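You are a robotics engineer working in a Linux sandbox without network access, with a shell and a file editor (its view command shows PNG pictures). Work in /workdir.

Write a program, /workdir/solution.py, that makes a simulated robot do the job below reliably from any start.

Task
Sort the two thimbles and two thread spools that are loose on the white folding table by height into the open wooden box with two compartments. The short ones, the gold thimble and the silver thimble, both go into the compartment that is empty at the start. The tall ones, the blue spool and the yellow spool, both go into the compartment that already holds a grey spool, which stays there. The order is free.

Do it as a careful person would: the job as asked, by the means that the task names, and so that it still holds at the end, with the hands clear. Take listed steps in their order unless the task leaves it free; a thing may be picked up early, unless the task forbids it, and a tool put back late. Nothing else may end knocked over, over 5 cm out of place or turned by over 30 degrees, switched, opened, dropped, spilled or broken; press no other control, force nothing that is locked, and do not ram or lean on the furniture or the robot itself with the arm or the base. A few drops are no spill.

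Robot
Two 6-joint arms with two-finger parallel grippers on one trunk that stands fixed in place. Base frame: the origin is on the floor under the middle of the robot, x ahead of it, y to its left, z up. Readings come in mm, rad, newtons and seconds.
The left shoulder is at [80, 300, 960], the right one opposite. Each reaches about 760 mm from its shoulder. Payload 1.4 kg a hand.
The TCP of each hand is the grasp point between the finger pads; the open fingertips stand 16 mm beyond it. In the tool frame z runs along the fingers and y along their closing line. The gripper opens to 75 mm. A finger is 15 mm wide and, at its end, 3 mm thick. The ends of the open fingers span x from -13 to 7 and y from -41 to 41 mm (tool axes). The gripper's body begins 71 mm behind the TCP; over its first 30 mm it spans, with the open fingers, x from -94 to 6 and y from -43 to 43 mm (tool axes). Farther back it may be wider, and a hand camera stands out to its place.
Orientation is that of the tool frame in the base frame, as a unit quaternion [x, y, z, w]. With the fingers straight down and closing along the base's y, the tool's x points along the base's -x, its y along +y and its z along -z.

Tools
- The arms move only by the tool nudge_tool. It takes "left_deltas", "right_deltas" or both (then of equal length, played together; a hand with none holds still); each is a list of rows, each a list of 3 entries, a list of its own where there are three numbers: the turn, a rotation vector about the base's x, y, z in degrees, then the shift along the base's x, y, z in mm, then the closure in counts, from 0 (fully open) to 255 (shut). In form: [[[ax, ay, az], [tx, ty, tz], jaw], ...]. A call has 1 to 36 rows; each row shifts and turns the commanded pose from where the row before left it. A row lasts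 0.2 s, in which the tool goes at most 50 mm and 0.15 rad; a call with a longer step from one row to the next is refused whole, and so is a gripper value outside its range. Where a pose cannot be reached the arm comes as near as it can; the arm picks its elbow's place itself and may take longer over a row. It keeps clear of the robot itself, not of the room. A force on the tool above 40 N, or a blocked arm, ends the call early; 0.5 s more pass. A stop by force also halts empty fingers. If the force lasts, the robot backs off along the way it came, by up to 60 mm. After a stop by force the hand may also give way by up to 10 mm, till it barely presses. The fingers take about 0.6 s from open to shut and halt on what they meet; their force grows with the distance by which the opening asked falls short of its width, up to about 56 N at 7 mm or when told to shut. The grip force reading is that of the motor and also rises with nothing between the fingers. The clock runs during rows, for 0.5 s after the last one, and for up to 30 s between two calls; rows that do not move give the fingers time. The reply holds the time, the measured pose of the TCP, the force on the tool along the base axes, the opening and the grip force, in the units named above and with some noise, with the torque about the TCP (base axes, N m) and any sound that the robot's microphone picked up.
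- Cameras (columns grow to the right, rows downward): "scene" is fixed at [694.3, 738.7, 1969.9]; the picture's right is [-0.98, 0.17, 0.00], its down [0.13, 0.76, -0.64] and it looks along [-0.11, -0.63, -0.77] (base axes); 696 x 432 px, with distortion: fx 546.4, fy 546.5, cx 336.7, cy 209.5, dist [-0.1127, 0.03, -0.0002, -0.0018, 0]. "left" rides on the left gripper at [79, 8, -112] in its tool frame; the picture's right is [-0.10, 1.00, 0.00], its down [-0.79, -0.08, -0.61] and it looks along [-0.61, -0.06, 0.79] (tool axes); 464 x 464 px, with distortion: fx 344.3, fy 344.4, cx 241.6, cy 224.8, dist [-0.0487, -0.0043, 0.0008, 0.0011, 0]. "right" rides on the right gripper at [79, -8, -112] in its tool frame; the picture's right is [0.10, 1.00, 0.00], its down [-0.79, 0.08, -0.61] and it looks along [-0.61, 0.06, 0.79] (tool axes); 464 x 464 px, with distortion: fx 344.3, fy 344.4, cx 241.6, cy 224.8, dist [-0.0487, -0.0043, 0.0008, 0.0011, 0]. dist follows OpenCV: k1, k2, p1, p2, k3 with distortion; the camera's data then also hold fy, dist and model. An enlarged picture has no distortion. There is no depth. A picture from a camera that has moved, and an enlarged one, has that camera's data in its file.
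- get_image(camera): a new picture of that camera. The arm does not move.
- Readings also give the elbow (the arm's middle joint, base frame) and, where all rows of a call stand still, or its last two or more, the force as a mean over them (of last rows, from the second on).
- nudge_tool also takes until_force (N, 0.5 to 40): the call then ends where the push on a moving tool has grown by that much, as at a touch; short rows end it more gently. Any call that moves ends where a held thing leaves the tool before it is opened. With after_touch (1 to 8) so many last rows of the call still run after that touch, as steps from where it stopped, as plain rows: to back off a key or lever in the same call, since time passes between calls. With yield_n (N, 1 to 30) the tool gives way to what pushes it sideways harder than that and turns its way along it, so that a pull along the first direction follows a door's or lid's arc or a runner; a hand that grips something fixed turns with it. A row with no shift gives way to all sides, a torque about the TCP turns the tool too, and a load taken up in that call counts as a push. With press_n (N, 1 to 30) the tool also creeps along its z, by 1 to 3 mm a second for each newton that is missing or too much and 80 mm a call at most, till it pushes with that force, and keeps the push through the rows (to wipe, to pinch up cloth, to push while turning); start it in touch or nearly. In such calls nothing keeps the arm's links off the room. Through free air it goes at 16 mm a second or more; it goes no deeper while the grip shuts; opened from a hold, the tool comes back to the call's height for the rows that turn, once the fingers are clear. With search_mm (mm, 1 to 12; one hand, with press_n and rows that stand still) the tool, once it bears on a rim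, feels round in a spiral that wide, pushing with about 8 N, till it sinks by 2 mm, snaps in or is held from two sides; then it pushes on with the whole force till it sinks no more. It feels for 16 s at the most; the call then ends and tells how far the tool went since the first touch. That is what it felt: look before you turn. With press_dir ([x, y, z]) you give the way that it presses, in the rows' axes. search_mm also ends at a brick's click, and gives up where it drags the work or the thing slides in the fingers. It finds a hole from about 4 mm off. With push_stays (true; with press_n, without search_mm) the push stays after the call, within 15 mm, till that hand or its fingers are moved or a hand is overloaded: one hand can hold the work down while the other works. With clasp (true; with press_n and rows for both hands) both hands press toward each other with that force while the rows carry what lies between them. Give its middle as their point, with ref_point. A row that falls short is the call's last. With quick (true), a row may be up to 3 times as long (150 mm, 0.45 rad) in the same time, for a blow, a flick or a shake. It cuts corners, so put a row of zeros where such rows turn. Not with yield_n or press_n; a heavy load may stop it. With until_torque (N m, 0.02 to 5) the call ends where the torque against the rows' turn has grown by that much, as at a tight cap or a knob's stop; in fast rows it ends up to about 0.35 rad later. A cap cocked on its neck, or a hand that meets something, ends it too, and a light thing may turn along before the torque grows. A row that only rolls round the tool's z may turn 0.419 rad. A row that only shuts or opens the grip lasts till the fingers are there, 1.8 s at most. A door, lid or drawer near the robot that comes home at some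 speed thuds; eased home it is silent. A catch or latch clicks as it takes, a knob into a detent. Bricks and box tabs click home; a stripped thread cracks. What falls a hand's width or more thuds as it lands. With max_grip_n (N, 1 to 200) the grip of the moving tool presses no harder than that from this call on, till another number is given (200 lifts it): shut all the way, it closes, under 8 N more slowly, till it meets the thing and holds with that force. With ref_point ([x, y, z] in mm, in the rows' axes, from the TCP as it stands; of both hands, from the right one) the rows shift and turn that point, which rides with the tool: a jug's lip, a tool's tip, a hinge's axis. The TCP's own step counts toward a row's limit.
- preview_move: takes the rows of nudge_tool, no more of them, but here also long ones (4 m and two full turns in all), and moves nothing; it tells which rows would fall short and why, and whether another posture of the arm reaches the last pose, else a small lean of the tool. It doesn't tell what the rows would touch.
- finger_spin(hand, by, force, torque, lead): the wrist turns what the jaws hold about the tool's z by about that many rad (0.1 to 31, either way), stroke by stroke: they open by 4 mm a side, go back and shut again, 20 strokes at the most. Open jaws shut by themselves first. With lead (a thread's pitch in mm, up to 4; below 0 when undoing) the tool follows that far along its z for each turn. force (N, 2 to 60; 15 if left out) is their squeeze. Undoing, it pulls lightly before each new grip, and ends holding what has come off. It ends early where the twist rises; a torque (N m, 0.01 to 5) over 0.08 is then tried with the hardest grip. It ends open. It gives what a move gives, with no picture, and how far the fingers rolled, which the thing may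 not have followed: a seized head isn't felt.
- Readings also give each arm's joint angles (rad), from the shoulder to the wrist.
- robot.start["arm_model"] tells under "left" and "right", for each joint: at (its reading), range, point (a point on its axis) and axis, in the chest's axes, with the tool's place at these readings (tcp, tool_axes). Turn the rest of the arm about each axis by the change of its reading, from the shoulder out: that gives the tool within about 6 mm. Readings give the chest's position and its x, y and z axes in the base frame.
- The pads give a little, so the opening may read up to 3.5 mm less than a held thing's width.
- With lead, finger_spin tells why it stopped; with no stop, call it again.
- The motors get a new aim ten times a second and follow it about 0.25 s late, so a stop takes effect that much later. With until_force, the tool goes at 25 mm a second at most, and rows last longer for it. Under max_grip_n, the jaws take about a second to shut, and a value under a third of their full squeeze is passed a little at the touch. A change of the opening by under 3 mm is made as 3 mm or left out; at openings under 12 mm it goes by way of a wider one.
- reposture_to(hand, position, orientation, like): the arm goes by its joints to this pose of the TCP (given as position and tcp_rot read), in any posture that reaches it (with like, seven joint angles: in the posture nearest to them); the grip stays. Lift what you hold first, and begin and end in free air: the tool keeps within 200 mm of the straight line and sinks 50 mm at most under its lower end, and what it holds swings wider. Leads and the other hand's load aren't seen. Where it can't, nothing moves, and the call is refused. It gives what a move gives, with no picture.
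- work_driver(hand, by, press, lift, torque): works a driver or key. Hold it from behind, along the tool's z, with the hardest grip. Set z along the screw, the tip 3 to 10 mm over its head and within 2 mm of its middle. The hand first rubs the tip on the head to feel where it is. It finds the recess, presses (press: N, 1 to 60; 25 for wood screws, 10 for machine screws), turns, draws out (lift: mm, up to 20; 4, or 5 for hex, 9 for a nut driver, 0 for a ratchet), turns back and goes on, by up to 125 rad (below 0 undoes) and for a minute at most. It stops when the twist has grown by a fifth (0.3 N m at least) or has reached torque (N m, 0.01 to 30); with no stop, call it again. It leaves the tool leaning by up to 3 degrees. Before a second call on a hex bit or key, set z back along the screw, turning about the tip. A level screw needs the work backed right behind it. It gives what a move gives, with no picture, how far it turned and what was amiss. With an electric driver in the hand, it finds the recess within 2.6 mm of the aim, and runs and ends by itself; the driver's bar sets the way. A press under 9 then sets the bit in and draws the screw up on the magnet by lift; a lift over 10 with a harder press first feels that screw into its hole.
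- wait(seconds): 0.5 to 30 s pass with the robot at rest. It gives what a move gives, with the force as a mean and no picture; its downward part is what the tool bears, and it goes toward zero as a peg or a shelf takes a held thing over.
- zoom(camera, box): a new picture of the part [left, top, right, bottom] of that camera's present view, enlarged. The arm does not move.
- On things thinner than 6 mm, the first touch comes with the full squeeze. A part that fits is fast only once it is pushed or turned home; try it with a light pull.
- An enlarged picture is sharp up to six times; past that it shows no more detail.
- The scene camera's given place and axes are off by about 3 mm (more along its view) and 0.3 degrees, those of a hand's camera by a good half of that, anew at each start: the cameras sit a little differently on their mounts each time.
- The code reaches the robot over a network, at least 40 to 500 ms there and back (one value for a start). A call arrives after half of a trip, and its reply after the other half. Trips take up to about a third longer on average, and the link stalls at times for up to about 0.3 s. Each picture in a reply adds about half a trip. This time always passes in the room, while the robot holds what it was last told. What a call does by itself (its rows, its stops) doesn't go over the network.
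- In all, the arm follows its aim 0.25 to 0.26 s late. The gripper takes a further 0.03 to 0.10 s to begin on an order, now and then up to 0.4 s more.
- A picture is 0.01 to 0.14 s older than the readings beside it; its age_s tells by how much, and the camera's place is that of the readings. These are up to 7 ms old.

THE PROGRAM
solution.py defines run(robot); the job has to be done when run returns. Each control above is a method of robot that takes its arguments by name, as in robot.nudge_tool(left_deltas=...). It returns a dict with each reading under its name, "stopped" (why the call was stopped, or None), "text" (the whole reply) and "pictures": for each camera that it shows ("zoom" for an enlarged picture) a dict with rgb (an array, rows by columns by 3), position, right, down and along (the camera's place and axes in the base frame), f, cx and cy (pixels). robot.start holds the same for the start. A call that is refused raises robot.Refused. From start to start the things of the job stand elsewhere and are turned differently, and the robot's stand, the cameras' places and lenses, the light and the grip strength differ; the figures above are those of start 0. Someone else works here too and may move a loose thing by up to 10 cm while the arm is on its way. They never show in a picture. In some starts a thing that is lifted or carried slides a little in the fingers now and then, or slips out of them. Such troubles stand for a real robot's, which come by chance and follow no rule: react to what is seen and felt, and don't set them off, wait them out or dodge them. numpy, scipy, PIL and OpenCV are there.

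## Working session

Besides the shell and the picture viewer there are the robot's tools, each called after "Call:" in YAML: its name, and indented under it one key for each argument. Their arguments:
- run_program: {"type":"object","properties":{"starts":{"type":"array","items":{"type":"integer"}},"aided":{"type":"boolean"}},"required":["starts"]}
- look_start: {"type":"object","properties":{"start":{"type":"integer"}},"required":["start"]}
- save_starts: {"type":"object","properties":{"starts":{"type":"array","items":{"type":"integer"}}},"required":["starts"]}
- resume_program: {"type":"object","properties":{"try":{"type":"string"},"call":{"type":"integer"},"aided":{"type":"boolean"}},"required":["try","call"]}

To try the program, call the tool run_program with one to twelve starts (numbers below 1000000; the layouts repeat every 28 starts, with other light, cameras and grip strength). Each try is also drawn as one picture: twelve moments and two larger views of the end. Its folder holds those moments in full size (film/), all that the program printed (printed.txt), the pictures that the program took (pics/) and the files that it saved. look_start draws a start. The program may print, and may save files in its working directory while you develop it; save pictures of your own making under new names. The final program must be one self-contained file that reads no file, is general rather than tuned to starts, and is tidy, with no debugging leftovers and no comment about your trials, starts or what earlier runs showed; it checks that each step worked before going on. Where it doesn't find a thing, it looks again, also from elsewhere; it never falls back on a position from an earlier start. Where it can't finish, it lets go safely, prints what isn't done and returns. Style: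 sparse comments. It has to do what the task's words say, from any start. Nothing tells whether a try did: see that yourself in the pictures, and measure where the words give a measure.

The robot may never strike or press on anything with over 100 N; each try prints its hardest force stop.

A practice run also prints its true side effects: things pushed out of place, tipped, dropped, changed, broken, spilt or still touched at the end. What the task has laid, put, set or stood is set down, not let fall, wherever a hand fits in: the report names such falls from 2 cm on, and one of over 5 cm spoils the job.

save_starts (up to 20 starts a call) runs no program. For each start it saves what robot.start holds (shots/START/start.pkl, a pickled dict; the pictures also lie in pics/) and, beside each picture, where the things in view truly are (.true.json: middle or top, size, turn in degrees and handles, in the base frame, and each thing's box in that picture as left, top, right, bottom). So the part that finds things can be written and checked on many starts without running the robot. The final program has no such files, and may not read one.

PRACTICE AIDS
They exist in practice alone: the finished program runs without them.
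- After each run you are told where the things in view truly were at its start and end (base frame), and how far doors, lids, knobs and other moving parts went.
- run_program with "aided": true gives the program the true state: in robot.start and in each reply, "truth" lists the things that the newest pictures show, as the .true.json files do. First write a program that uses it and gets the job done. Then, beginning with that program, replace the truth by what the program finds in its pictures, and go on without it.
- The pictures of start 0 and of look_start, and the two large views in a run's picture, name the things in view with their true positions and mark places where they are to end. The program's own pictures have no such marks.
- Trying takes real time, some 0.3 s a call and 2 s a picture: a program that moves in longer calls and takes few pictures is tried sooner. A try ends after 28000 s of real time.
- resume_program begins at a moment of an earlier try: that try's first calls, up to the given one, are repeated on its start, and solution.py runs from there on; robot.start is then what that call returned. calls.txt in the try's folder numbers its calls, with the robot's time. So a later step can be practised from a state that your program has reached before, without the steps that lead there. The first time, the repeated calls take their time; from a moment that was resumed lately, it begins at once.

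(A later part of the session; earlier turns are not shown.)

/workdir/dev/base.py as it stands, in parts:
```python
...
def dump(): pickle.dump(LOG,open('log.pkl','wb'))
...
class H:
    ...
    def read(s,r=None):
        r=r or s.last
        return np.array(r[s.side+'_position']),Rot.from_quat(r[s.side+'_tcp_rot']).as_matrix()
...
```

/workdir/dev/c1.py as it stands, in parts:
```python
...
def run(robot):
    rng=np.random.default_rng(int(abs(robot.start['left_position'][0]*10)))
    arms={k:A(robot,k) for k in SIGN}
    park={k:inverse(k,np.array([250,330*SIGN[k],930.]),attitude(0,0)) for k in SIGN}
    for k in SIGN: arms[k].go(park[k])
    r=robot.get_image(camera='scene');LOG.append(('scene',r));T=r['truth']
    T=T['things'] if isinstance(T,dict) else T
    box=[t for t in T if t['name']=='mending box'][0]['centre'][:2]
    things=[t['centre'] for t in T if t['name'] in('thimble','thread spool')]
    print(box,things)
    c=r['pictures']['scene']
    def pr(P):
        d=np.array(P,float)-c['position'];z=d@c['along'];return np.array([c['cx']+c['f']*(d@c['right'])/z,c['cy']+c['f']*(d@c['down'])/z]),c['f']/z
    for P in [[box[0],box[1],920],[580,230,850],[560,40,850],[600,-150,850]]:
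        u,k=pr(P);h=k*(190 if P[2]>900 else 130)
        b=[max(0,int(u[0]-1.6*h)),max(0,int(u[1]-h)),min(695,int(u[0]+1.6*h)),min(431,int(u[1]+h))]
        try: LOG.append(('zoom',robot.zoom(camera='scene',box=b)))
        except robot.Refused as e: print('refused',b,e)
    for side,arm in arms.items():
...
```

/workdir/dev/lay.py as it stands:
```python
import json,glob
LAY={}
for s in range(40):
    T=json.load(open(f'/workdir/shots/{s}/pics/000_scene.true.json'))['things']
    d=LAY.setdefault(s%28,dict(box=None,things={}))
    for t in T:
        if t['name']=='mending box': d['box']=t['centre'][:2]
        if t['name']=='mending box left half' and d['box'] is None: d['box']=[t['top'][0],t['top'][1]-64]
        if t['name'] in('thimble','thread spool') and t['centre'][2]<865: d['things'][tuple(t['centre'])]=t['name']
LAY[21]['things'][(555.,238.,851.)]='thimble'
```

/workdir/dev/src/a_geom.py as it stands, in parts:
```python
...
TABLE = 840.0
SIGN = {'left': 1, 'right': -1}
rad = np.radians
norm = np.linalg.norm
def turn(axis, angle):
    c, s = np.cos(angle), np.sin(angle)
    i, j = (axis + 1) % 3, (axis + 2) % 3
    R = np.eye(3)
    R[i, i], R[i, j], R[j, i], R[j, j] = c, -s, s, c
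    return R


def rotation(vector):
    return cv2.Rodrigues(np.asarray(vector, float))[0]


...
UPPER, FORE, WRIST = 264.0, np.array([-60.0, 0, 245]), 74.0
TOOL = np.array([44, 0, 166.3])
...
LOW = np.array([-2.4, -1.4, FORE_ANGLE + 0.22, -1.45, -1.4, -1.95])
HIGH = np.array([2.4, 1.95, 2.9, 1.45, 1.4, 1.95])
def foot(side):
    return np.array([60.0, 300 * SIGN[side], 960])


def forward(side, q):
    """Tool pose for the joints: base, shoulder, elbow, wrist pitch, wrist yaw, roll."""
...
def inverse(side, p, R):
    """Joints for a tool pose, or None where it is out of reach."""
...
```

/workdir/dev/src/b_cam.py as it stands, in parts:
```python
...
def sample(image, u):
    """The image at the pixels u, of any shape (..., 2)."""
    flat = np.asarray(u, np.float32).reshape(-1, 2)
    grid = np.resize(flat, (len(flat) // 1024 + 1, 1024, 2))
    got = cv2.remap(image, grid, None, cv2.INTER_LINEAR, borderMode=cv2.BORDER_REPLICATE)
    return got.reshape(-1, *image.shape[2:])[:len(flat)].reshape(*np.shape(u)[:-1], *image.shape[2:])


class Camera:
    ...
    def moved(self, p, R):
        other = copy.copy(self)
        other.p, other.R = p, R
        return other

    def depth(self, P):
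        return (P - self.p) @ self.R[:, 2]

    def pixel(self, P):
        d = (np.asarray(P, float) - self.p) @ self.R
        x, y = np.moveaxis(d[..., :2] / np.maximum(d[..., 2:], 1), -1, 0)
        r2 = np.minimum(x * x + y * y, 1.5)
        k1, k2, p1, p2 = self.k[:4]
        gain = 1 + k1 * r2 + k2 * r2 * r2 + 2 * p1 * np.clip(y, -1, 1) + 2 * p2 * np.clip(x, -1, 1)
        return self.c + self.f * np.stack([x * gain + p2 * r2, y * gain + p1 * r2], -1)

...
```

```bash
cd /workdir/dev && cat > src/c_box.py <<'E'


# ---------------------------------------------------------------- the box

HALF_X, HALF_Y, RIM, WALL, DIVIDER, FLOOR = 75.0, 130.0, 85.0, 8.0, 3.75, 6.0
ROUND = 3.2
LID_LEAN = turn(1, rad(4))
BOX_SOLIDS = [(np.array([0, 0, RIM / 2]), np.eye(3), np.array([HALF_X, HALF_Y, RIM / 2]))] + [
    (np.array([85.0, 66 * s, 162]), LID_LEAN, np.array([4.0, 64, 75])) for s in (-1, 1)]


def from_box(box, P):
    return P @ turn(2, box[2]).T + (box[0], box[1], TABLE)


def into_box(box, P):
    return (P - (box[0], box[1], TABLE)) @ turn(2, box[2])


def behind_solid(eye, P, solid, reach=np.inf):
    """Whether the rays from eye through P meet the solid, within reach times their length."""
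    centre, axes, half = solid
    e, d = (eye - centre) @ axes, (P - eye) @ axes
    d = np.where(abs(d) < 1e-9, 1e-9, d)
    a, b = (-half - e) / d, (half - e) / d
    enter, leave = np.minimum(a, b).max(-1), np.maximum(a, b).min(-1)
    return (enter < leave) & (leave > 0) & (enter < reach)


def box_outline(eye):
    """Points on the box's silhouette with their outward normals and tangents, in the box frame."""
    rows = []
    for k, (centre, axes, half) in enumerate(BOX_SOLIDS):
        e = (eye - centre) @ axes
        for along, sa, sb in itertools.product(range(3), (-1, 1), (-1, 1)):
            a, b = (along + 1) % 3, (along + 2) % 3
            if half[along] < 10 or (sa * e[a] > half[a]) == (sb * e[b] > half[b]):
                continue
            corner = sa * axes[:, a] + sb * axes[:, b]
            steps = np.arange(5 - half[along], half[along] - 4, 7)
            P = centre + sa * half[a] * axes[:, a] + sb * half[b] * axes[:, b] + steps[:, None] * axes[:, along]
            N = np.cross(axes[:, along], P - eye)
            N *= np.sign(N @ corner)[:, None] / norm(N, axis=1, keepdims=True)
            if P[0, 2] > 1:
                P = P + ROUND * (N - corner)
            free = np.ones(len(P), bool)
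            for other in BOX_SOLIDS[:k] + BOX_SOLIDS[k + 1:]:
                for gap in (1, 5, 10):
                    free &= ~behind_solid(eye, P + gap * N, other)
            rows.append(np.stack([P, N, np.broadcast_to(axes[:, along], P.shape)])[:, free])
    return np.concatenate(rows, 1)


def woodiness(colour):
    """0 for the table and anything grey, 1 for wood; colour is relative to the table's."""
    return np.clip((np.log((colour[..., 0] + 0.04) / (colour[..., 2] + 0.04)) - 0.12) / 0.36, 0, 1)


def box_edges(view, camera, box, reach):
    """Where the picture shows the box's outline, within reach pixels of where it should be."""
    P, N, T = box_outline(into_box(box, camera.p))
    u = camera.pixel(from_box(box, P))
    t = camera.pixel(from_box(box, P + T)) - u
    t /= norm(t, axis=1, keepdims=True) + 1e-9
    n = t[:, ::-1] * (-1, 1)
    n *= np.sign(np.sum(n * (camera.pixel(from_box(box, P + N)) - u), 1))[:, None]
    seen = (camera.depth(from_box(box, P)) > 30) & (sample(view.hidden, u) == 0)
    P, u, t, n = P[seen], u[seen], t[seen], n[seen]
    steps = np.arange(-reach - 3, reach + 3.1, 0.5)
    line = u[:, None] + steps[:, None] * n[:, None]
    profile = sum(sample(view.colour, line + j * t[:, None]) for j in range(-2, 3)) / 5
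    wood = woodiness(profile)
    step = (wood[:, :-12] + wood[:, 2:-10] - wood[:, 10:-2] - wood[:, 12:]) / 2
    slope = norm(profile[:, 4:-8] - profile[:, 8:-4], axis=2) / (profile[:, 6:-6].mean(2) + 0.5)
    score = np.clip(step - 0.3, 0, 0.3) * slope * (sample(view.hidden, line[:, 6:-6]) == 0)
    best = np.clip(score.argmax(1), 1, score.shape[1] - 2)
    a, b, c = (score[np.arange(len(u)), best + j] for j in (-1, 0, 1))
    offset = steps[6:-6][best] + 0.25 * (a - c) / np.minimum(a - 2 * b + c, -1e-6)
    found = (b > 0.01) & (b >= np.maximum(a, c))
    return P[found], (u + offset[:, None] * n)[found], n[found], len(P)


def search_box(view, camera):
    """The pose on the table at which the box's outline best encloses the wood in the picture."""
    red, green, blue = np.moveaxis(np.log(view.colour + 0.04), -1, 0)
    hue = (red - green) / np.maximum(red - blue, 0.1)
    wood = cv2.GaussianBlur(woodiness(view.colour) * ((hue > 0.15) & (hue < 0.7)), (0, 0), 1.5)
    places = np.stack(np.meshgrid(np.arange(520, 960, 12), np.arange(-330, 430, 12), [0]), -1).reshape(-1, 1, 3)
    best, middle = (-1, None), (720, 50)
    for yaw in (0, *rad(np.arange(-30, 31, 6))):
        box = (*middle, yaw)
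        P, N, _ = box_outline(into_box(box, camera.p))[:, ::2]
        inner, outer = (from_box((0, 0, yaw), P + gap * N) + places for gap in (-9, 9))
        score = (sample(wood, camera.pixel(inner)) - sample(wood, camera.pixel(outer))).mean(1)
        if score.max() > best[0]:
            middle = places[score.argmax(), 0, :2]
            best = (score.max(), np.array([*middle, yaw]))
    return best
E
cat > view0.py <<'E'
class View:
    def __init__(s,pic,pose=None,width=75):
        s.rgb=pic['rgb'];s.camera=Camera(pic)
        im=s.rgb.astype(np.float32)
        hid=np.ones(im.shape[:2],np.uint8);hid[4:-4,4:-4]=0
        if pose is not None:
            p,R=pose;w=width/2
            hulls=[[(x,y,z) for x in(-94,7) for y in(-66,66) for z in(-85,-57)]]
            for sg in(-1,1):
                hulls.append([(x,sg*(w+y),z) for x,y,z in[(7,0,16),(7,3,16),(-8,0,16),(-8,3,16),(7,0,-57),(7,21,-57),(7,21,-45),(-60,-1,-40),(-94,-2,-57),(-94,20,-57),(-50,-1,-30)]])
            m=hid*0
            for h in hulls: cv2.fillConvexPoly(m,cv2.convexHull(np.int32(s.camera.pixel(p+np.array(h)@R.T))),1)
            hid|=cv2.dilate(m,np.ones((11,11),np.uint8))
        s.hidden=hid
        g=np.stack(np.meshgrid(np.arange(530,950,8),np.arange(-300,420,8),[TABLE]),-1).reshape(-1,3)
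        u=s.camera.pixel(g);u=u[(sample(hid,u)==0)&(s.camera.depth(g)>20)]
        v=sample(im,u) if len(u)>60 else im[hid==0]
        s.white=np.median(v[v[:,2]>=np.percentile(v[:,2],70)],0)
        s.colour=im/s.white
def fit_box(v,box):
    for reach in (8,4,3):
        P,U,n,tot=box_edges(v,v.camera,box,reach)
        f=lambda b:np.sum((v.camera.pixel(from_box(b,P))-U)*n,1)
        box=least_squares(f,box,loss='cauchy',f_scale=reach/4,x_scale=[1,1,.01]).x
    return box,np.mean(abs(f(box))<1.2)*len(P)/tot
E
cat > t7.py <<'E'
import pickle,sys,time
exec(''.join(open(f).read() for f in('src/a_geom.py','src/b_cam.py','src/c_box.py','view0.py')))
from lay import LAY
np.set_printoptions(precision=2,suppress=True)
for s in range(40):
    d=pickle.load(open(f'../shots/{s}/start.pkl','rb'));v=View(d['pictures']['scene'])
    t=time.time();sc,b=search_box(v,v.camera);b2,q=fit_box(v,b)
    print(s,v.white,round(sc,2),b,b2[:2]-(LAY[s%28]['box'] or [0,0]),np.degrees(b2[2]).round(1),round(q,2),round(time.time()-t,2))
E
python t7.py
```

```text
0 [198.44 185.38 168.09] 0.92 [760 -42   0] [  9.16 -15.35] 0.2 0.64 0.4
1 [186.03 178.23 162.12] 0.91 [700  54   0] [-4.04  6.52] 0.4 0.7 0.38
2 [169.86 149.75 128.79] 0.89 [700.   6.   0.] [-3.14 -1.19] 0.0 0.62 0.39
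3 [175.64 173.39 160.25] 0.91 [760.  42.   0.] [-4.68 -7.93] -0.0 0.65 0.4
4 [178.   170.94 150.  ] 0.85 [748.  42.   0.] [ 5.62 -8.49] -0.1 0.77 0.38
5 [176.5  168.29 152.54] 0.98 [700  90   0] [-0.25 -6.14] -0.2 0.84 0.4
6 [208.26 197.64 181.56] 0.93 [712.  42.   0.] [ 4.54 -5.02] -0.1 0.8 0.37
7 [187.7  176.2  153.41] 0.9 [676 114   0] [3.09 4.51] 0.4 0.9 0.39
8 [158.61 152.98 132.38] 0.84 [640. 102.   0.] [-4.31 -0.13] 0.4 0.6 0.37
9 [186.83 171.98 152.48] 0.85 [652  42   0] [-6.49 -5.48] -0.1 0.82 0.39
10 [180.08 168.78 155.26] 0.82 [712.  18.   0.] [ 5.75 10.13] -0.1 0.84 0.36
11 [189.98 177.18 153.69] 0.95 [652. 102.   0.] [-4.61 -1.57] 0.0 0.77 0.38
12 [193.06 191.9  181.19] 0.86 [700  18   0] [4.55 2.9 ] 0.2 0.64 0.36
13 [193.67 191.39 173.38] 0.9 [784.  90.   0.] [ 2.69 -4.76] -0.1 0.65 0.39
14 [161.72 154.25 142.59] 0.91 [700. -30.   0.] [-1.06  4.1 ] -0.1 0.77 0.38
15 [200.71 189.23 165.86] 0.83 [700. 102.   0.] [ 4.62 -1.16] 0.3 0.86 0.4
16 [200.65 175.07 147.72] 0.92 [640.  54.   0.] [-2.66  4.4 ] 0.0 0.77 0.38
17 [165.91 159.31 143.55] 0.85 [760 138   0] [ 3.71 -3.31] 0.2 0.84 0.39
18 [155.95 150.19 132.57] 0.86 [784.  -6.   0.] [ 1.27 -2.96] -0.8 0.7 0.37
19 [146.78 140.3  129.7 ] 0.93 [640.  -6.   0.] [-3.8  -2.52] 0.1 0.78 0.39
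20 [178.02 159.56 135.71] 0.84 [700. 150.   0.] [-6.73  1.95] 0.3 0.81 0.35
21 [194.66 185.66 164.  ] 0.84 [760. 102.   0.] [759.62 105.47] 0.3 0.88 0.39
22 [158.78 160.86 153.6 ] 0.96 [784.  54.   0.] [781.21  48.48] 0.0 0.8 0.38
23 [140.37 132.29 116.71] 0.86 [700.  42.   0.] [ 6.37 -4.6 ] 0.1 0.65 0.4
24 [190.85 185.56 167.27] 0.77 [676.  -6.   0.] [-8.65 -2.17] -0.7 0.75 0.38
25 [183.   168.4  147.72] 0.87 [808. 138.   0.] [ 0.8  -4.39] -0.2 0.79 0.4
26 [196.   179.19 155.08] 0.96 [640  54   0] [-3.45 -0.06] -0.2 0.84 0.37
27 [204.3  195.06 165.16] 0.88 [664  90   0] [ 5.14 -4.75] 0.1 0.9 0.4
28 [182.02 170.81 155.33] 0.92 [748. -30.   0.] [1.55 4.6 ] -0.0 0.79 0.37
29 [187.42 175.67 152.39] 0.83 [700  42   0] [ 4.02 -2.47] -0.2 0.73 0.42
30 [168.89 167.95 153.22] 0.89 [700   6   0] [ 0.99 -2.05] -0.0 0.75 0.38
31 [165.37 148.08 130.  ] 0.78 [772.  54.   0.] [ 8.42 -0.78] -0.4 0.77 0.4
32 [161.99 151.24 131.38] 0.9 [736.  54.   0.] [-10.12   0.96] -0.3 0.81 0.4
33 [149.   138.66 127.15] 0.95 [712. 102.   0.] [7.23 4.04] -0.1 0.9 0.39
34 [199.4  185.16 164.79] 0.84 [712  42   0] [-0.38 -5.23] 0.0 0.64 0.35
35 [140.88 135.5  124.61] 0.95 [664 102   0] [-6.56 -1.59] -0.1 0.74 0.42
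36 [183.88 166.62 147.  ] 0.93 [652. 102.   0.] [ 4.8  -2.24] 0.1 0.75 0.39
37 [143.26 130.6  109.08] 0.89 [652  54   0] [-8.54  2.86] 0.3 0.88 0.41
38 [168.78 162.41 143.04] 0.95 [700   6   0] [-4.17 -7.06] -0.2 0.61 0.35
39 [190.53 173.26 149.46] 0.93 [652 102   0] [-4.28 -1.67] 0.0 0.75 0.4
```

```bash
cd /workdir/dev && python - <<'E'
s=open('c1.py').read()
s=s.replace("""    box=[t for t in T if t['name']=='mending box'][0]['centre'][:2]
    things=[t['centre'] for t in T if t['name'] in('thimble','thread spool')]
    print(box,things)
""","""    T0=robot.start['truth'];T=T+(T0['things'] if isinstance(T0,dict) else T0)
    v=View(r['pictures']['scene']);box=fit_box(v,search_box(v,v.camera)[1])[0][:2]
    things=[t['centre'] for t in T if t['name'] in('thimble','thread spool')]
""")
open('c1.py','w').write(s)
E
cat src/a_geom.py src/b_cam.py src/c_box.py view0.py coll.py c1.py > ../solution.py
```

```text
(no output)
```

Call:
run_program:
  starts: [3,2,8,13,18,25]
  aided: true

```text
start 3: the program ran to its end; ended at 72 s after 73 calls; force stops 0; side effects: none; picture: runs/009_start3/film.png
truly, at the start (base frame, mm): thimble middle [638.0, 264.0, 851.0], turned 79.0 degrees; thread spool middle [575.0, -30.0, 862.0], turned 68.0 degrees; thimble middle [609.0, 82.0, 851.0], turned -91.0 degrees; thread spool middle [746.0, -136.0, 862.0], turned -147.0 degrees; bandanna middle [635.0, 442.0, 841.0], its own corners [[743.0, 347.0, 841.0], [732.0, 544.0, 841.0], [534.0, 533.0, 841.0], [545.0, 336.0, 841.0]], 100% lying open; pillow slip middle [717.0, -370.0, 841.0], its own corners [[901.0, -509.0, 841.0], [903.0, -246.0, 841.0], [541.0, -237.0, 841.0], [538.0, -500.0, 843.0]], 100% lying open; folding table clothespin drawer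 middle [685.0, 500.0, 734.0], slid to 0.0 (shut 0.0, open 320.0); folding table odd sock drawer middle [685.0, -500.0, 734.0], slid to 0.0 (shut 0.0, open 320.0); folding table mending drawer middle [685.0, 0.0, 734.0], slid to 0.0 (shut 0.0, open 320.0); mending box middle [767.0, 50.0, 882.0], turned -90.0 degrees
truly, at the end (base frame, mm): thimble middle [638.0, 264.0, 851.0], turned 79.0 degrees; thread spool middle [575.0, -30.0, 862.0], turned 68.0 degrees; thimble middle [609.0, 82.0, 851.0], turned -91.0 degrees; thread spool middle [746.0, -136.0, 862.0], turned -147.0 degrees; bandanna middle [635.0, 442.0, 841.0], its own corners [[743.0, 347.0, 841.0], [732.0, 544.0, 841.0], [534.0, 533.0, 841.0], [545.0, 336.0, 841.0]], 100% lying open
truly, parts that move: folding table clothespin drawer slides from 0 (shut) to 320 (open) mm: 0 at the start, 0 to 0 on the way, 0 at the end; folding table odd sock drawer slides from 0 (shut) to 320 (open) mm: 0 at the start, 0 to 0 on the way, 0 at the end; folding table mending drawer slides from 0 (shut) to 320 (open) mm: 0 at the start, 0 to 0 on the way, 0 at the end; mending box left lid turns from 0 (shut) to 94 (open) degrees: 94 at the start, 94 to 94 on the way, 94 at the end; mending box right lid turns from 0 (shut) to 94 (open) degrees: 94 at the start, 94 to 94 on the way, 94 at the end

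start 2: the program ran to its end; ended at 89 s after 73 calls; force stops 0; side effects: none; picture: runs/009_start2/film.png
truly, at the start (base frame, mm): thimble middle [593.0, 146.0, 851.0], turned -144.0 degrees; mending box left half top [700.0, 67.0, 846.0], turned 90.0 degrees; thread spool middle [554.0, -54.0, 862.0], turned -63.0 degrees; mending box right half top [700.0, -61.0, 846.0], turned 90.0 degrees; thimble middle [519.0, 73.0, 851.0], turned -13.0 degrees; thread spool middle [593.0, -186.0, 862.0], turned -46.0 degrees; bandanna middle [635.0, 442.0, 841.0], its own corners [[743.0, 347.0, 841.0], [732.0, 544.0, 841.0], [534.0, 533.0, 841.0], [545.0, 336.0, 841.0]], 100% lying open; pillow slip middle [717.0, -370.0, 841.0], its own corners [[901.0, -509.0, 841.0], [903.0, -246.0, 841.0], [541.0, -237.0, 841.0], [538.0, -500.0, 843.0]], 100% lying open; folding table odd sock drawer middle [685.0, -500.0, 734.0], slid to 0.0 (shut 0.0, open 320.0); folding table clothespin drawer middle [685.0, 500.0, 734.0], slid to 0.0 (shut 0.0, open 320.0); mending box middle [700.0, 3.0, 882.0], turned -90.0 degrees; thread spool middle [733.0, -38.0, 868.0], turned -93.0 degrees; folding table mending drawer middle [685.0, 0.0, 734.0], slid to 0.0 (shut 0.0, open 320.0)
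truly, at the end (base frame, mm): thimble middle [593.0, 146.0, 851.0], turned -144.0 degrees; mending box left half top [700.0, 67.0, 846.0], turned 90.0 degrees; thread spool middle [554.0, -54.0, 862.0], turned -63.0 degrees; mending box right half top [700.0, -61.0, 846.0], turned 90.0 degrees; thimble middle [519.0, 73.0, 851.0], turned -13.0 degrees; thread spool middle [593.0, -186.0, 862.0], turned -46.0 degrees
truly, parts that move: folding table odd sock drawer slides from 0 (shut) to 320 (open) mm: 0 at the start, 0 to 0 on the way, 0 at the end; folding table clothespin drawer slides from 0 (shut) to 320 (open) mm: 0 at the start, 0 to 0 on the way, 0 at the end; folding table mending drawer slides from 0 (shut) to 320 (open) mm: 0 at the start, 0 to 0 on the way, 0 at the end; mending box left lid turns from 0 (shut) to 94 (open) degrees: 94 at the start, 94 to 94 on the way, 94 at the end; mending box right lid turns from 0 (shut) to 94 (open) degrees: 94 at the start, 94 to 94 on the way, 94 at the end

start 8: the program ran to its end; ended at 91 s after 73 calls; force stops 0; side effects: none; picture: runs/009_start8/film.png
truly, at the start (base frame, mm): thimble middle [573.0, 266.0, 851.0], turned 173.0 degrees; mending box left half top [648.0, 164.0, 846.0], turned 90.0 degrees; thread spool middle [539.0, -25.0, 862.0], turned 5.0 degrees; mending box right half top [648.0, 36.0, 846.0], turned 90.0 degrees; thimble middle [530.0, 123.0, 851.0], turned -38.0 degrees; thread spool middle [568.0, -124.0, 862.0], turned 49.0 degrees; bandanna middle [635.0, 492.0, 841.0], its own corners [[743.0, 397.0, 841.0], [732.0, 594.0, 841.0], [534.0, 583.0, 841.0], [545.0, 386.0, 841.0]], 100% lying open; mending box middle [648.0, 100.0, 882.0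], turned -90.0 degrees; pillow slip middle [717.0, -320.0, 841.0], its own corners [[901.0, -459.0, 841.0], [903.0, -196.0, 841.0], [541.0, -187.0, 841.0], [538.0, -450.0, 843.0]], 100% lying open; folding table odd sock drawer middle [685.0, -450.0, 734.0], slid to 0.0 (shut 0.0, open 320.0); thread spool middle [681.0, 59.0, 868.0], turned -93.0 degrees; mending box left lid middle [733.0, 166.0, 1002.0], turned to 94.0 degrees (shut 0.0, open 94.0); folding table mending drawer middle [685.0, 50.0, 734.0], slid to 0.0 (shut 0.0, open 320.0); folding table clothespin drawer middle [685.0, 550.0, 734.0], slid to 0.0 (shut 0.0, open 320.0); mending box right lid middle [733.0, 34.0, 1002.0], turned to 94.0 degrees (shut 0.0, open 94.0)
truly, at the end (base frame, mm): thimble middle [573.0, 266.0, 851.0], turned 173.0 degrees; mending box left half top [648.0, 164.0, 846.0], turned 90.0 degrees; thread spool middle [539.0, -25.0, 862.0], turned 5.0 degrees; mending box right half top [648.0, 36.0, 846.0], turned 90.0 degrees; thimble middle [530.0, 123.0, 851.0], turned -38.0 degrees; thread spool middle [568.0, -124.0, 862.0], turned 49.0 degrees; bandanna middle [635.0, 492.0, 841.0], its own corners [[743.0, 397.0, 841.0], [732.0, 594.0, 841.0], [534.0, 583.0, 841.0], [545.0, 386.0, 841.0]], 100% lying open
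truly, parts that move: folding table odd sock drawer slides from 0 (shut) to 320 (open) mm: 0 at the start, 0 to 0 on the way, 0 at the end; mending box left lid turns from 0 (shut) to 94 (open) degrees: 94 at the start, 94 to 94 on the way, 94 at the end; folding table mending drawer slides from 0 (shut) to 320 (open) mm: 0 at the start, 0 to 0 on the way, 0 at the end; folding table clothespin drawer slides from 0 (shut) to 320 (open) mm: 0 at the start, 0 to 0 on the way, 0 at the end; mending box right lid turns from 0 (shut) to 94 (open) degrees: 94 at the start, 94 to 94 on the way, 94 at the end

start 13: the program ran to its end; ended at 77 s after 73 calls; force stops 0; side effects: none; picture: runs/009_start13/film.png
truly, at the start (base frame, mm): thimble middle [761.0, 289.0, 851.0], turned 5.0 degrees; thread spool middle [625.0, 39.0, 862.0], turned 13.0 degrees; thimble middle [650.0, 185.0, 851.0], turned -107.0 degrees; thread spool middle [685.0, -116.0, 862.0], turned 50.0 degrees; bandanna middle [635.0, 492.0, 841.0], its own corners [[743.0, 397.0, 841.0], [732.0, 594.0, 841.0], [534.0, 583.0, 841.0], [545.0, 386.0, 841.0]], 100% lying open; pillow slip middle [717.0, -320.0, 841.0], its own corners [[901.0, -459.0, 841.0], [903.0, -196.0, 841.0], [541.0, -187.0, 841.0], [538.0, -450.0, 843.0]], 100% lying open; folding table odd sock drawer middle [685.0, -450.0, 734.0], slid to 0.0 (shut 0.0, open 320.0); folding table mending drawer middle [685.0, 50.0, 734.0], slid to 0.0 (shut 0.0, open 320.0); folding table clothespin drawer middle [685.0, 550.0, 734.0], slid to 0.0 (shut 0.0, open 320.0); mending box middle [777.0, 100.0, 882.0], turned -90.0 degrees
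truly, at the end (base frame, mm): thimble middle [761.0, 289.0, 851.0], turned 5.0 degrees; thread spool middle [625.0, 39.0, 862.0], turned 13.0 degrees; thimble middle [650.0, 185.0, 851.0], turned -107.0 degrees; thread spool middle [685.0, -116.0, 862.0], turned 50.0 degrees; bandanna middle [635.0, 492.0, 841.0], its own corners [[743.0, 397.0, 841.0], [732.0, 594.0, 841.0], [534.0, 583.0, 841.0], [545.0, 386.0, 841.0]], 100% lying open
truly, parts that move: folding table odd sock drawer slides from 0 (shut) to 320 (open) mm: 0 at the start, 0 to 0 on the way, 0 at the end; folding table mending drawer slides from 0 (shut) to 320 (open) mm: 0 at the start, 0 to 0 on the way, 0 at the end; folding table clothespin drawer slides from 0 (shut) to 320 (open) mm: 0 at the start, 0 to 0 on the way, 0 at the end; mending box left lid turns from 0 (shut) to 94 (open) degrees: 94 at the start, 94 to 94 on the way, 94 at the end; mending box right lid turns from 0 (shut) to 94 (open) degrees: 94 at the start, 94 to 94 on the way, 94 at the end; spray bottle trigger turns from 0 (shut) to 20 (open) degrees: -0 at the start, -0 to -0 on the way, -0 at the end

start 18: the program ran to its end; ended at 77 s after 73 calls; force stops 0; side effects: none; picture: runs/009_start18/film.png
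truly, at the start (base frame, mm): thimble middle [630.0, 199.0, 851.0], turned -116.0 degrees; mending box left half top [779.0, 64.0, 846.0], turned 90.0 degrees; thread spool middle [579.0, -108.0, 862.0], turned 10.0 degrees; mending box right half top [779.0, -64.0, 846.0], turned 90.0 degrees; thimble middle [512.0, 39.0, 851.0], turned 4.0 degrees; thread spool middle [732.0, -234.0, 862.0], turned 37.0 degrees; bandanna middle [635.0, 392.0, 841.0], its own corners [[743.0, 297.0, 841.0], [732.0, 494.0, 841.0], [534.0, 483.0, 841.0], [545.0, 286.0, 841.0]], 100% lying open; pillow slip middle [717.0, -420.0, 841.0], its own corners [[901.0, -559.0, 841.0], [903.0, -296.0, 841.0], [541.0, -287.0, 841.0], [538.0, -550.0, 843.0]], 100% lying open; folding table clothespin drawer middle [685.0, 450.0, 734.0], slid to 0.0 (shut 0.0, open 320.0); washcloth middle [636.0, 632.0, 843.0], its own corners [[747.0, 518.0, 843.0], [752.0, 736.0, 843.0], [533.0, 742.0, 843.0], [527.0, 524.0, 844.0]], 100% lying open; folding table odd sock drawer middle [685.0, -550.0, 734.0], slid to 0.0 (shut 0.0, open 320.0); folding table mending drawer middle [685.0, -50.0, 734.0], slid to 0.0 (shut 0.0, open 320.0)
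truly, at the end (base frame, mm): thimble middle [630.0, 199.0, 851.0], turned -116.0 degrees; mending box left half top [779.0, 64.0, 846.0], turned 90.0 degrees; thread spool middle [579.0, -108.0, 862.0], turned 10.0 degrees; mending box right half top [779.0, -64.0, 846.0], turned 90.0 degrees; thimble middle [512.0, 39.0, 851.0], turned 4.0 degrees; thread spool middle [732.0, -234.0, 862.0], turned 37.0 degrees; bandanna middle [635.0, 392.0, 841.0], its own corners [[743.0, 297.0, 841.0], [732.0, 494.0, 841.0], [534.0, 483.0, 841.0], [545.0, 286.0, 841.0]], 100% lying open
truly, parts that move: folding table clothespin drawer slides from 0 (shut) to 320 (open) mm: 0 at the start, 0 to 0 on the way, 0 at the end; folding table odd sock drawer slides from 0 (shut) to 320 (open) mm: 0 at the start, 0 to 0 on the way, 0 at the end; folding table mending drawer slides from 0 (shut) to 320 (open) mm: 0 at the start, 0 to 0 on the way, 0 at the end; mending box left lid turns from 0 (shut) to 94 (open) degrees: 94 at the start, 94 to 94 on the way, 94 at the end; mending box right lid turns from 0 (shut) to 94 (open) degrees: 94 at the start, 94 to 94 on the way, 94 at the end

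start 25: the program ran to its end; ended at 88 s after 73 calls; force stops 0; side effects: none; picture: runs/009_start25/film.png
truly, at the start (base frame, mm): thimble middle [767.0, 387.0, 851.0], turned -153.0 degrees; mending box left half top [802.0, 214.0, 846.0], turned 90.0 degrees; thread spool middle [604.0, 65.0, 862.0], turned -42.0 degrees; mending box right half top [802.0, 86.0, 846.0], turned 90.0 degrees; thimble middle [556.0, 238.0, 851.0], turned -148.0 degrees; thread spool middle [709.0, -37.0, 862.0], turned -98.0 degrees; pillow slip middle [717.0, -270.0, 841.0], its own corners [[901.0, -409.0, 841.0], [903.0, -146.0, 841.0], [541.0, -137.0, 841.0], [538.0, -400.0, 843.0]], 100% lying open; folding table odd sock drawer middle [685.0, -400.0, 734.0], slid to 0.0 (shut 0.0, open 320.0); bandanna middle [635.0, 542.0, 841.0], its own corners [[743.0, 447.0, 841.0], [732.0, 644.0, 841.0], [534.0, 633.0, 841.0], [545.0, 436.0, 841.0]], 100% lying open; folding table mending drawer middle [685.0, 100.0, 734.0], slid to 0.0 (shut 0.0, open 320.0); mending box middle [802.0, 150.0, 882.0], turned -90.0 degrees; folding table clothespin drawer middle [685.0, 600.0, 734.0], slid to 0.0 (shut 0.0, open 320.0); hand towel middle [757.0, -560.0, 843.0], its own corners [[971.0, -708.0, 843.0], [974.0, -428.0, 844.0], [551.0, -419.0, 843.0], [549.0, -699.0, 844.0]], 100% lying open
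truly, at the end (base frame, mm): thimble middle [767.0, 387.0, 851.0], turned -153.0 degrees; mending box left half top [802.0, 214.0, 846.0], turned 90.0 degrees; thread spool middle [621.0, 130.0, 862.0], turned -38.0 degrees; mending box right half top [802.0, 86.0, 846.0], turned 90.0 degrees; thimble middle [556.0, 238.0, 851.0], turned -148.0 degrees; thread spool middle [709.0, -37.0, 862.0], turned -98.0 degrees; bandanna middle [635.0, 542.0, 841.0], its own corners [[743.0, 447.0, 841.0], [732.0, 644.0, 841.0], [534.0, 633.0, 841.0], [545.0, 436.0, 841.0]], 100% lying open
truly, parts that move: folding table odd sock drawer slides from 0 (shut) to 320 (open) mm: 0 at the start, 0 to 0 on the way, 0 at the end; folding table mending drawer slides from 0 (shut) to 320 (open) mm: 0 at the start, 0 to 0 on the way, 0 at the end; folding table clothespin drawer slides from 0 (shut) to 320 (open) mm: 0 at the start, 0 to 0 on the way, 0 at the end; mending box left lid turns from 0 (shut) to 94 (open) degrees: 94 at the start, 94 to 94 on the way, 94 at the end; mending box right lid turns from 0 (shut) to 94 (open) degrees: 94 at the start, 94 to 94 on the way, 94 at the end; spray bottle trigger turns from 0 (shut) to 20 (open) degrees: -0 at the start, -0 to -0 on the way, -0 at the end
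```

```bash
cd /workdir/dev && cat > env.py <<'E'
import pickle,sys,time,glob
from scipy.optimize import least_squares
exec(''.join(open('/workdir/dev/'+f).read() for f in('src/a_geom.py','src/b_cam.py','src/c_box.py','view0.py')))
from lay import LAY
np.set_printoptions(precision=2,suppress=True,linewidth=200)
def qread(r,side):
    j=np.array(r[side+'_joint angles']);sg=SIGN[side]
    return np.array([-sg*j[0],j[1],j[3],j[4],sg*(np.pi/2-j[5]),-sg*j[6]])
def pose_of(r,side): return np.array(r[side+'_position']),Rotation.from_quat(r[side+'_tcp_rot']).as_matrix()
def tile(ims,nc,out):
    h=max(i.shape[0] for i in ims);w=max(i.shape[1] for i in ims)
    ims=[np.pad(i,((0,h-i.shape[0]),(0,w-i.shape[1]),(0,0))) for i in ims]
    while len(ims)%nc: ims.append(ims[0]*0)
    cv2.imwrite(out,np.vstack([np.hstack(ims[i:i+nc]) for i in range(0,len(ims),nc)])[...,::-1])
E
cat > t8.py <<'E'
exec(open('env.py').read())
def cam_at(v,x,e=np.zeros(6),m=np.zeros(6)):
    p,R=forward(v.side,v.q+rad(x))
    c=v.camera.moved(p+R@(v.cp+m[:3]),R@rotation(rad(m[3:]))@v.cR)
    return c.moved(c.p+e[:3],rotation(rad(e[3:]))@c.R)
def res(v,c,box): 
    P,U,n,_=v.m;return np.sum((c.pixel(from_box(box,P))-U)*n,1)
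OUT={}
for s in (3,2,8,13,18,25):
    L=pickle.load(open(f'../runs/009_start{s}/log.pkl','rb'));box=np.array([*LAY[s]['box'],0.])
    for side in SIGN:
        V=[]
        for t,r in L:
            if t!=side: continue
            p,R=pose_of(r,side);v=View(r['pictures'][side],(p,R));v.side=side;v.q=qread(r,side);v.r=r
            v.cp=R.T@(v.camera.p-p);v.cR=R.T@v.camera.R;V.append(v)
        x=np.zeros(6);sig=np.array([1,1,1,3,3,3.])
        for reach,n in((50,4),(30,4),(20,6),(12,15),(8,15),(6,15)):
            for v in V[:n]: v.m=box_edges(v,cam_at(v,x),box,reach)
            x=least_squares(lambda x:np.concatenate([res(v,cam_at(v,x),box)/(reach/5) for v in V[:n]]+[x/sig]),x,loss='cauchy').x
        rr=np.concatenate([res(v,cam_at(v,x),box) for v in V])
        ims=[];E=[]
        for v in V:
            e=np.zeros(6)
            for reach in(6,3):
                v.m=box_edges(v,cam_at(v,x,e),box,reach)
                e=least_squares(lambda e:np.r_[res(v,cam_at(v,x,e),box)/.7,e/[3,3,3,.5,.5,.5]],e,loss='cauchy').x
            c=cam_at(v,x,e);im=v.rgb.copy();E.append(e);v.e=e
            for u in c.pixel(from_box(box,box_outline(into_box(box,c.p))[0])):
                if abs(u).max()<999: cv2.circle(im,tuple(np.int32(np.round(u))),1,(0,0,255),-1)
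            for u in v.m[1]: cv2.circle(im,tuple(np.int32(np.round(u))),1,(0,255,0),-1)
            ims.append(im)
        r2=np.concatenate([res(v,cam_at(v,x,v.e),box) for v in V])
        print(s,side,len(V),V[0].white,x,'med',np.median(abs(rr)).round(2),np.median(abs(r2)).round(2),'e',np.std(E,0),[len(v.m[0]) for v in V])
        tile(ims,5,f'/tmp/cal_{s}_{side}.png')
        OUT[s,side]=(x,box,[dict(q=v.q,cp=v.cp,cR=v.cR,cam=v.camera.__dict__,m=v.m,e=v.e,cmd=v.r['cmd'],prev=v.r['prev']) for v in V])
pickle.dump(OUT,open('cal.pkl','wb'))
E
time python t8.py
```

```text
Traceback (most recent call last):
  File "/workdir/dev/t8.py", line 15, in <module>
    p,R=pose_of(r,side);v=View(r['pictures'][side],(p,R));v.side=side;v.q=qread(r,side);v.r=r
        ~~~~~~~^^^^^^^^
  File "<string>", line 9, in pose_of
KeyError: 'left_position'

real	0m0.557s
user	0m0.573s
sys	0m0.085s
```

```bash
cd /workdir/dev && python - <<'E'
import pickle
L=pickle.load(open('../runs/009_start3/log.pkl','rb'))
for t,r in L[:1]+L[1:2]+L[6:7]:
    print(t,list(r), r['text'][:300], {k:(v if k!='rgb' else v.shape) for p in r['pictures'].values() for k,v in p.items()})
E
head -20 ../runs/009_start3/calls.txt | cut -c1-300
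```

```text
scene ['stopped', 'text', 'taken', 'truth', 'pictures'] taken {'position': array([ 594.3, -655.7, 1567.4]), 'right': array([0.9983, 0.0591, 0.    ]), 'down': array([ 0.0367, -0.6199, -0.7838]), 'along': array([-0.0463,  0.7824, -0.621 ]), 'f': 546.4, 'cx': 336.7, 'cy': 209.5, 'fy': 546.5, 'dist': array([-0.1127,  0.03  , -0.0002, -0.0018,  0.    ]), 'model': 'radial', 'age_s': 0.111, 'rgb': (432, 696, 3)}
zoom ['stopped', 'text', '1.88 times; it has an f, cx and cy of its own', 'truth', 'pictures'] 1.88 times; it has an f, cx and cy of its own {'position': array([ 594.3, -655.7, 1567.4]), 'right': array([0.9983, 0.0591, 0.    ]), 'down': array([ 0.0367, -0.6199, -0.7838]), 'along': array([-0.0463,  0.7824, -0.621 ]), 'f': 1028.9, 'cx': 107.7, 'cy': 123.9, 'age_s': 0.116, 'rgb': (434, 696, 3)}
left ['stopped', 'text', 'taken', 'truth', 'pictures', 'cmd', 'prev'] taken {'position': array([ 285. ,  223.3, 1025.7]), 'right': array([0.6085, 0.7842, 0.1213]), 'down': array([-0.2564,  0.0496,  0.9653]), 'along': array([ 0.751 , -0.6186,  0.2312]), 'f': 344.3, 'cx': 241.6, 'cy': 224.8, 'fy': 344.4, 'dist': array([-0.0487, -0.0043,  0.0008,  0.0011,  0.    ]), 'model': 'radial', 'age_s': 0.14, 'rgb': (464, 464, 3)}
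1 1.6 s nudge_tool
2 3.1 s nudge_tool
3 3.2 s get_image
4 3.7 s zoom
5 3.8 s zoom
6 3.9 s zoom
7 4.0 s zoom
8 5.7 s nudge_tool
9 7.7 s nudge_tool
10 7.7 s get_image
11 9.7 s nudge_tool
12 9.8 s get_image
13 11.2 s nudge_tool
14 11.2 s get_image
15 13.0 s nudge_tool
16 13.1 s get_image
17 15.4 s nudge_tool
18 15.5 s get_image
19 17.5 s nudge_tool
20 17.5 s get_image
```

```bash
cd /workdir/dev && cat >> env.py <<'E'
MOUNT={}
for side in SIGN:
    cps=[];cRs=[]
    for s in range(40):
        d=pickle.load(open(f'/workdir/shots/{s}/start.pkl','rb'));p,R=pose_of(d,side);c=Camera(d['pictures'][side])
        cps.append(R.T@(c.p-p));cRs.append(R.T@c.R)
    MOUNT[side]=(np.mean(cps,0),Rotation.from_matrix(cRs).mean().as_matrix(),np.std(cps,0),np.std(cRs,0).max())
def tool_of(pic,side):
    c=Camera(pic);R=c.R@MOUNT[side][1].T
    return c.p-R@MOUNT[side][0],R
def ikfree(side,p,R):
    global LOW,HIGH
    l,h=LOW,HIGH;LOW,HIGH=l-9,h+9;q=inverse(side,p,R);LOW,HIGH=l,h;return q
E
python - <<'E'
import os;os.chdir('/workdir/dev')
exec(open('env.py').read());np.set_printoptions(precision=4);print(MOUNT)
print({(d['pictures']['left']['f'],d['pictures']['left']['cx'],d['pictures']['right']['f']) for d in (pickle.load(open(f'/workdir/shots/{s}/start.pkl','rb')) for s in range(40))})
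E
sed -i "s/p,R=pose_of(r,side);v=View(r\['pictures'\]\[side\],(p,R));v.side=side;v.q=qread(r,side)/p,R=tool_of(r['pictures'][side],side);v=View(r['pictures'][side],(p,R));v.side=side;v.q=ikfree(side,p,R)/" t8.py; time python t8.py
```

```text
{'left': (array([  78.0291,    8.0529, -112.8577]), array([[-0.0977, -0.7871, -0.609 ],
       [ 0.9952, -0.077 , -0.0601],
       [ 0.0004, -0.612 ,  0.7909]]), array([0.1666, 0.1736, 0.1726]), np.float64(0.0015027237589026446)), 'right': (array([  79.0337,   -7.4341, -113.4524]), array([[ 0.0977, -0.7872, -0.6089],
       [ 0.9952,  0.0774,  0.0595],
       [ 0.0003, -0.6118,  0.791 ]]), array([0.2815, 0.1785, 0.2147]), np.float64(0.0011616649686885144))}
{(344.3, 241.6, 344.3)}
3 left 15 [255. 255. 255.] [ 1.05  2.12 -2.    5.16  1.49  1.77] med 1.55 0.13 e [3.88 3.86 4.51 0.18 0.41 0.35] [61, 83, 133, 150, 97, 44, 95, 43, 76, 77, 107, 76, 86, 100, 67]
3 right 15 [198.93 194.69 178.  ] [ 0.5  -0.75  1.5  -1.1   1.29 -2.7 ] med 1.05 0.11 e [2.24 3.96 1.89 0.32 0.29 0.23] [106, 74, 96, 122, 115, 92, 122, 84, 42, 115, 67, 40, 89, 90, 92]
2 left 15 [172.48 161.36 141.17] [ 0.67  0.43  0.57  0.35  0.86 -1.52] med 0.87 0.13 e [1.75 2.58 1.44 0.22 0.24 0.25] [102, 126, 81, 100, 122, 109, 100, 75, 103, 69, 65, 78, 83, 71, 72]
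2 right 15 [183.   177.82 162.76] [ 0.82 -3.07  4.49 -6.06  0.54 -2.42] med 1.44 0.14 e [4.69 5.84 3.63 0.23 0.28 0.35] [51, 130, 135, 108, 134, 120, 75, 98, 120, 58, 69, 93, 68, 113, 105]
8 left 15 [172.34 162.39 145.64] [-0.47 -2.1   1.84 -1.83 -0.25 -1.73] med 1.47 0.17 e [5.81 4.11 5.18 0.48 0.99 0.43] [92, 69, 114, 121, 82, 94, 68, 80, 75, 72, 83, 44, 112, 75, 91]
8 right 15 [219.52 203.13 177.48] [ 0.27 -1.05  0.32 -1.07  0.13  0.82] med 1.8 0.16 e [3.39 3.48 3.48 0.24 0.48 0.44] [130, 88, 110, 133, 100, 76, 38, 97, 25, 26, 96, 18, 64, 85, 84]
13 left 15 [195.93 178.92 157.06] [-0.71 -1.57  1.31 -1.08 -0.98 -3.49] med 1.55 0.19 e [1.55 3.46 4.17 0.15 0.44 0.24] [117, 143, 96, 101, 127, 143, 89, 106, 81, 92, 112, 115, 102, 120, 95]
13 right 15 [249.65 242.13 219.2 ] [-0.8   0.31  0.45  0.78 -1.13  2.08] med 0.89 0.13 e [1.64 4.12 2.59 0.16 0.36 0.31] [85, 148, 41, 140, 133, 77, 123, 97, 113, 125, 106, 84, 89, 85, 111]
18 left 15 [210.14 211.58 195.64] [ 0.91  0.11  0.29  0.76  1.55 -0.73] med 0.81 0.14 e [1.76 2.6  2.53 0.28 0.24 0.35] [124, 125, 113, 78, 113, 123, 97, 141, 73, 126, 114, 64, 70, 115, 74]
18 right 15 [147.81 142.12 127.2 ] [ 0.01 -0.22  1.1   0.02  0.73  3.18] med 0.69 0.14 e [1.68 3.78 1.68 0.17 0.19 0.34] [70, 98, 116, 128, 80, 104, 107, 108, 74, 59, 89, 78, 132, 98, 127]
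25 left 15 [197.85 191.92 174.55] [ 0.8   1.7  -1.66  2.85  0.35 -0.2 ] med 1.43 0.14 e [11.54  4.74  6.79  0.34  0.52  0.33] [119, 91, 149, 112, 32, 89, 88, 122, 81, 49, 109, 58, 98, 136, 90]
25 right 15 [213.97 207.27 188.16] [-0.16  1.13 -1.73  3.42  0.36 -2.46] med 0.76 0.12 e [2.36 3.17 3.06 0.07 0.35 0.3 ] [102, 139, 31, 135, 115, 83, 125, 104, 110, 112, 105, 119, 79, 118, 128]
real	0m16.002s
user	0m17.150s
sys	0m0.292s
```

```bash
cd /workdir/dev && cat > t9.py <<'E'
exec(open('env.py').read())
OUT=pickle.load(open('cal.pkl','rb'))
def chain(side,q):
    R=turn(2,q[0]);o=[foot(side)];ax=[np.array([0,0,1.])];p=foot(side)+20*R[:,0]
    for a,l in zip(q[1:4],((0,0,UPPER),FORE,(0,0,WRIST))):
        o.append(p);ax.append(R[:,1]);R=R@turn(1,a);p=p+R@l
    o+= [p,p];ax.append(R[:,0]);R=R@turn(0,q[4]);ax.append(R[:,2]);R=R@turn(2,q[5])
    return np.array(o),np.array(ax),p+R@TOOL,R
def torque(side,q):
    o,ax,p,R=chain(side,q)
    M=[(1,(o[1]+o[2])/2,1.),(2,(o[2]+o[3])/2,1.2),(3,(o[3]+o[4])/2,.4),(5,p+R@[-40,0,-100],.9)]
    return np.array([sum(m*ax[i]@np.cross(c-o[i],[0,0,-9.81])/1000 for k,c,m in M if k>=i) for i in range(6)])
D={}
for (s,side),(x,box,V) in OUT.items():
    rows=[]
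    for v in V:
        c=Camera.__new__(Camera);c.__dict__.update(v['cam'])
        o,ax,p,R=chain(side,v['q']+rad(x));c=c.moved(p+R@v['cp'],R@v['cR'])
        P,U,n,_=v['m']
        if len(P)<45: continue
        f=lambda e:np.sum((c.moved(c.p+e[:3],rotation(rad(e[3:]))@c.R).pixel(from_box(box,P))-U)*n,1)
        r=least_squares(lambda e:np.r_[f(e)/.4,e/[30,30,30,5,5,5]],v['e'],loss='cauchy')
        if np.median(abs(r.fun))>.7: continue
        C=np.linalg.inv(r.jac.T@r.jac)*4+np.diag(np.square([.5,.5,.5,.05,.05,.05]))
        S=np.linalg.cholesky(np.linalg.inv(C)).T
        J=np.vstack([np.cross(ax,c.p-o).T*np.pi/180,ax.T])
        Jm=np.block([[R,np.zeros((3,3))],[np.zeros((3,3)),R]])
        Jb=np.eye(6);Jb[:3,3:]=np.cross(np.eye(3),c.p-foot(side)).T*np.pi/180
        links=np.array([o[2]-o[1],o[3]-o[2],o[4]-o[3]]);Jl=np.vstack([(links/norm(links,axis=1)[:,None]).T,np.zeros((3,3))])
        rows.append(dict(y=r.x+J@x,S=S,J=J,Jm=Jm,Jb=Jb,Jl=Jl,q=v['q'],tau=torque(side,v['q']),d=np.sign(v['cmd']-v['prev'])*np.minimum(1,abs(v['cmd']-v['prev'])/.03),lag=np.degrees(v['q']-v['cmd']),tcp=p-c.p,C=C))
    D[s,side]=rows
pickle.dump(D,open('lin.pkl','wb'))
E
python t9.py; cat > t10.py <<'E'
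import pickle,numpy as np
np.set_printoptions(precision=2,suppress=True,linewidth=200)
D=pickle.load(open('lin.pkl','rb'))
F=dict(off=(lambda r:r['J'],3),mount=(lambda r:r['Jm'],np.array([2,2,2,.2,.2,.2])),base=(lambda r:r['Jb'],np.array([3,3,3,.3,.3,.3])),link=(lambda r:r['Jl'],3),
 sag=(lambda r:r['J']*r['tau'],np.array([1,.2,.3,1,1,2])),sgn=(lambda r:r['J']*np.tanh(r['tau']/.05),1),dir=(lambda r:r['J']*r['d'],1),gain=(lambda r:r['J']*r['q'],2),
 cos=(lambda r:r['J']*np.cos(r['q']),2),lag=(lambda r:r['J']*r['lag'],1))
def fit(names,show=False):
    tot=0;n=0;ev=0;X=[]
    for k,rows in D.items():
        sig=np.concatenate([np.broadcast_to(F[a][1],F[a][0](rows[0]).shape[1]) for a in names])
        A=np.vstack([r['S']@np.hstack([F[a][0](r) for a in names]) for r in rows])*sig;y=np.concatenate([r['S']@r['y'] for r in rows])
        H=A.T@A+np.eye(len(sig));x=np.linalg.solve(H,A.T@y);e=y-A@x
        tot+=e@e;n+=len(e);ev+=e@e+x@x+np.linalg.slogdet(H)[1];X.append(x*sig)
        if show: print(k,len(rows),np.sqrt(e@e/len(e)).round(2),(x*sig)[show:])
    print(names,np.sqrt(tot/n).round(2),round(ev))
if __name__=='__main__':
    print([np.sqrt(np.diag(r['C'])) for r in D[3,'left'][:4]])
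    fit(['off'])
    for a in F:
        if a!='off': fit(['off',a])
    for a in F:
        if a not in('off','mount','dir'): fit(['off','mount','dir',a])
E
python t10.py
```

```text
[array([15.62, 19.5 ,  7.39,  1.28,  1.12,  1.67]), array([1.8 , 7.36, 6.11, 0.18, 0.63, 0.59]), array([1.53, 2.41, 2.62, 0.19, 0.26, 0.26]), array([1.31, 2.56, 3.09, 0.17, 0.32, 0.25])]
['off'] 3.01 9827
['off', 'mount'] 2.36 6669
['off', 'base'] 1.97 5024
['off', 'link'] 2.56 7469
['off', 'sag'] 2.36 6574
['off', 'sgn'] 2.85 8998
['off', 'dir'] 2.62 8136
['off', 'gain'] 2.15 5808
['off', 'cos'] 2.39 6835
['off', 'lag'] 2.7 8461
['off', 'mount', 'dir', 'base'] 1.51 4073
['off', 'mount', 'dir', 'link'] 1.8 4979
['off', 'mount', 'dir', 'sag'] 1.79 4954
['off', 'mount', 'dir', 'sgn'] 1.98 5629
['off', 'mount', 'dir', 'gain'] 1.69 4774
['off', 'mount', 'dir', 'cos'] 1.78 5033
['off', 'mount', 'dir', 'lag'] 1.88 5461
```

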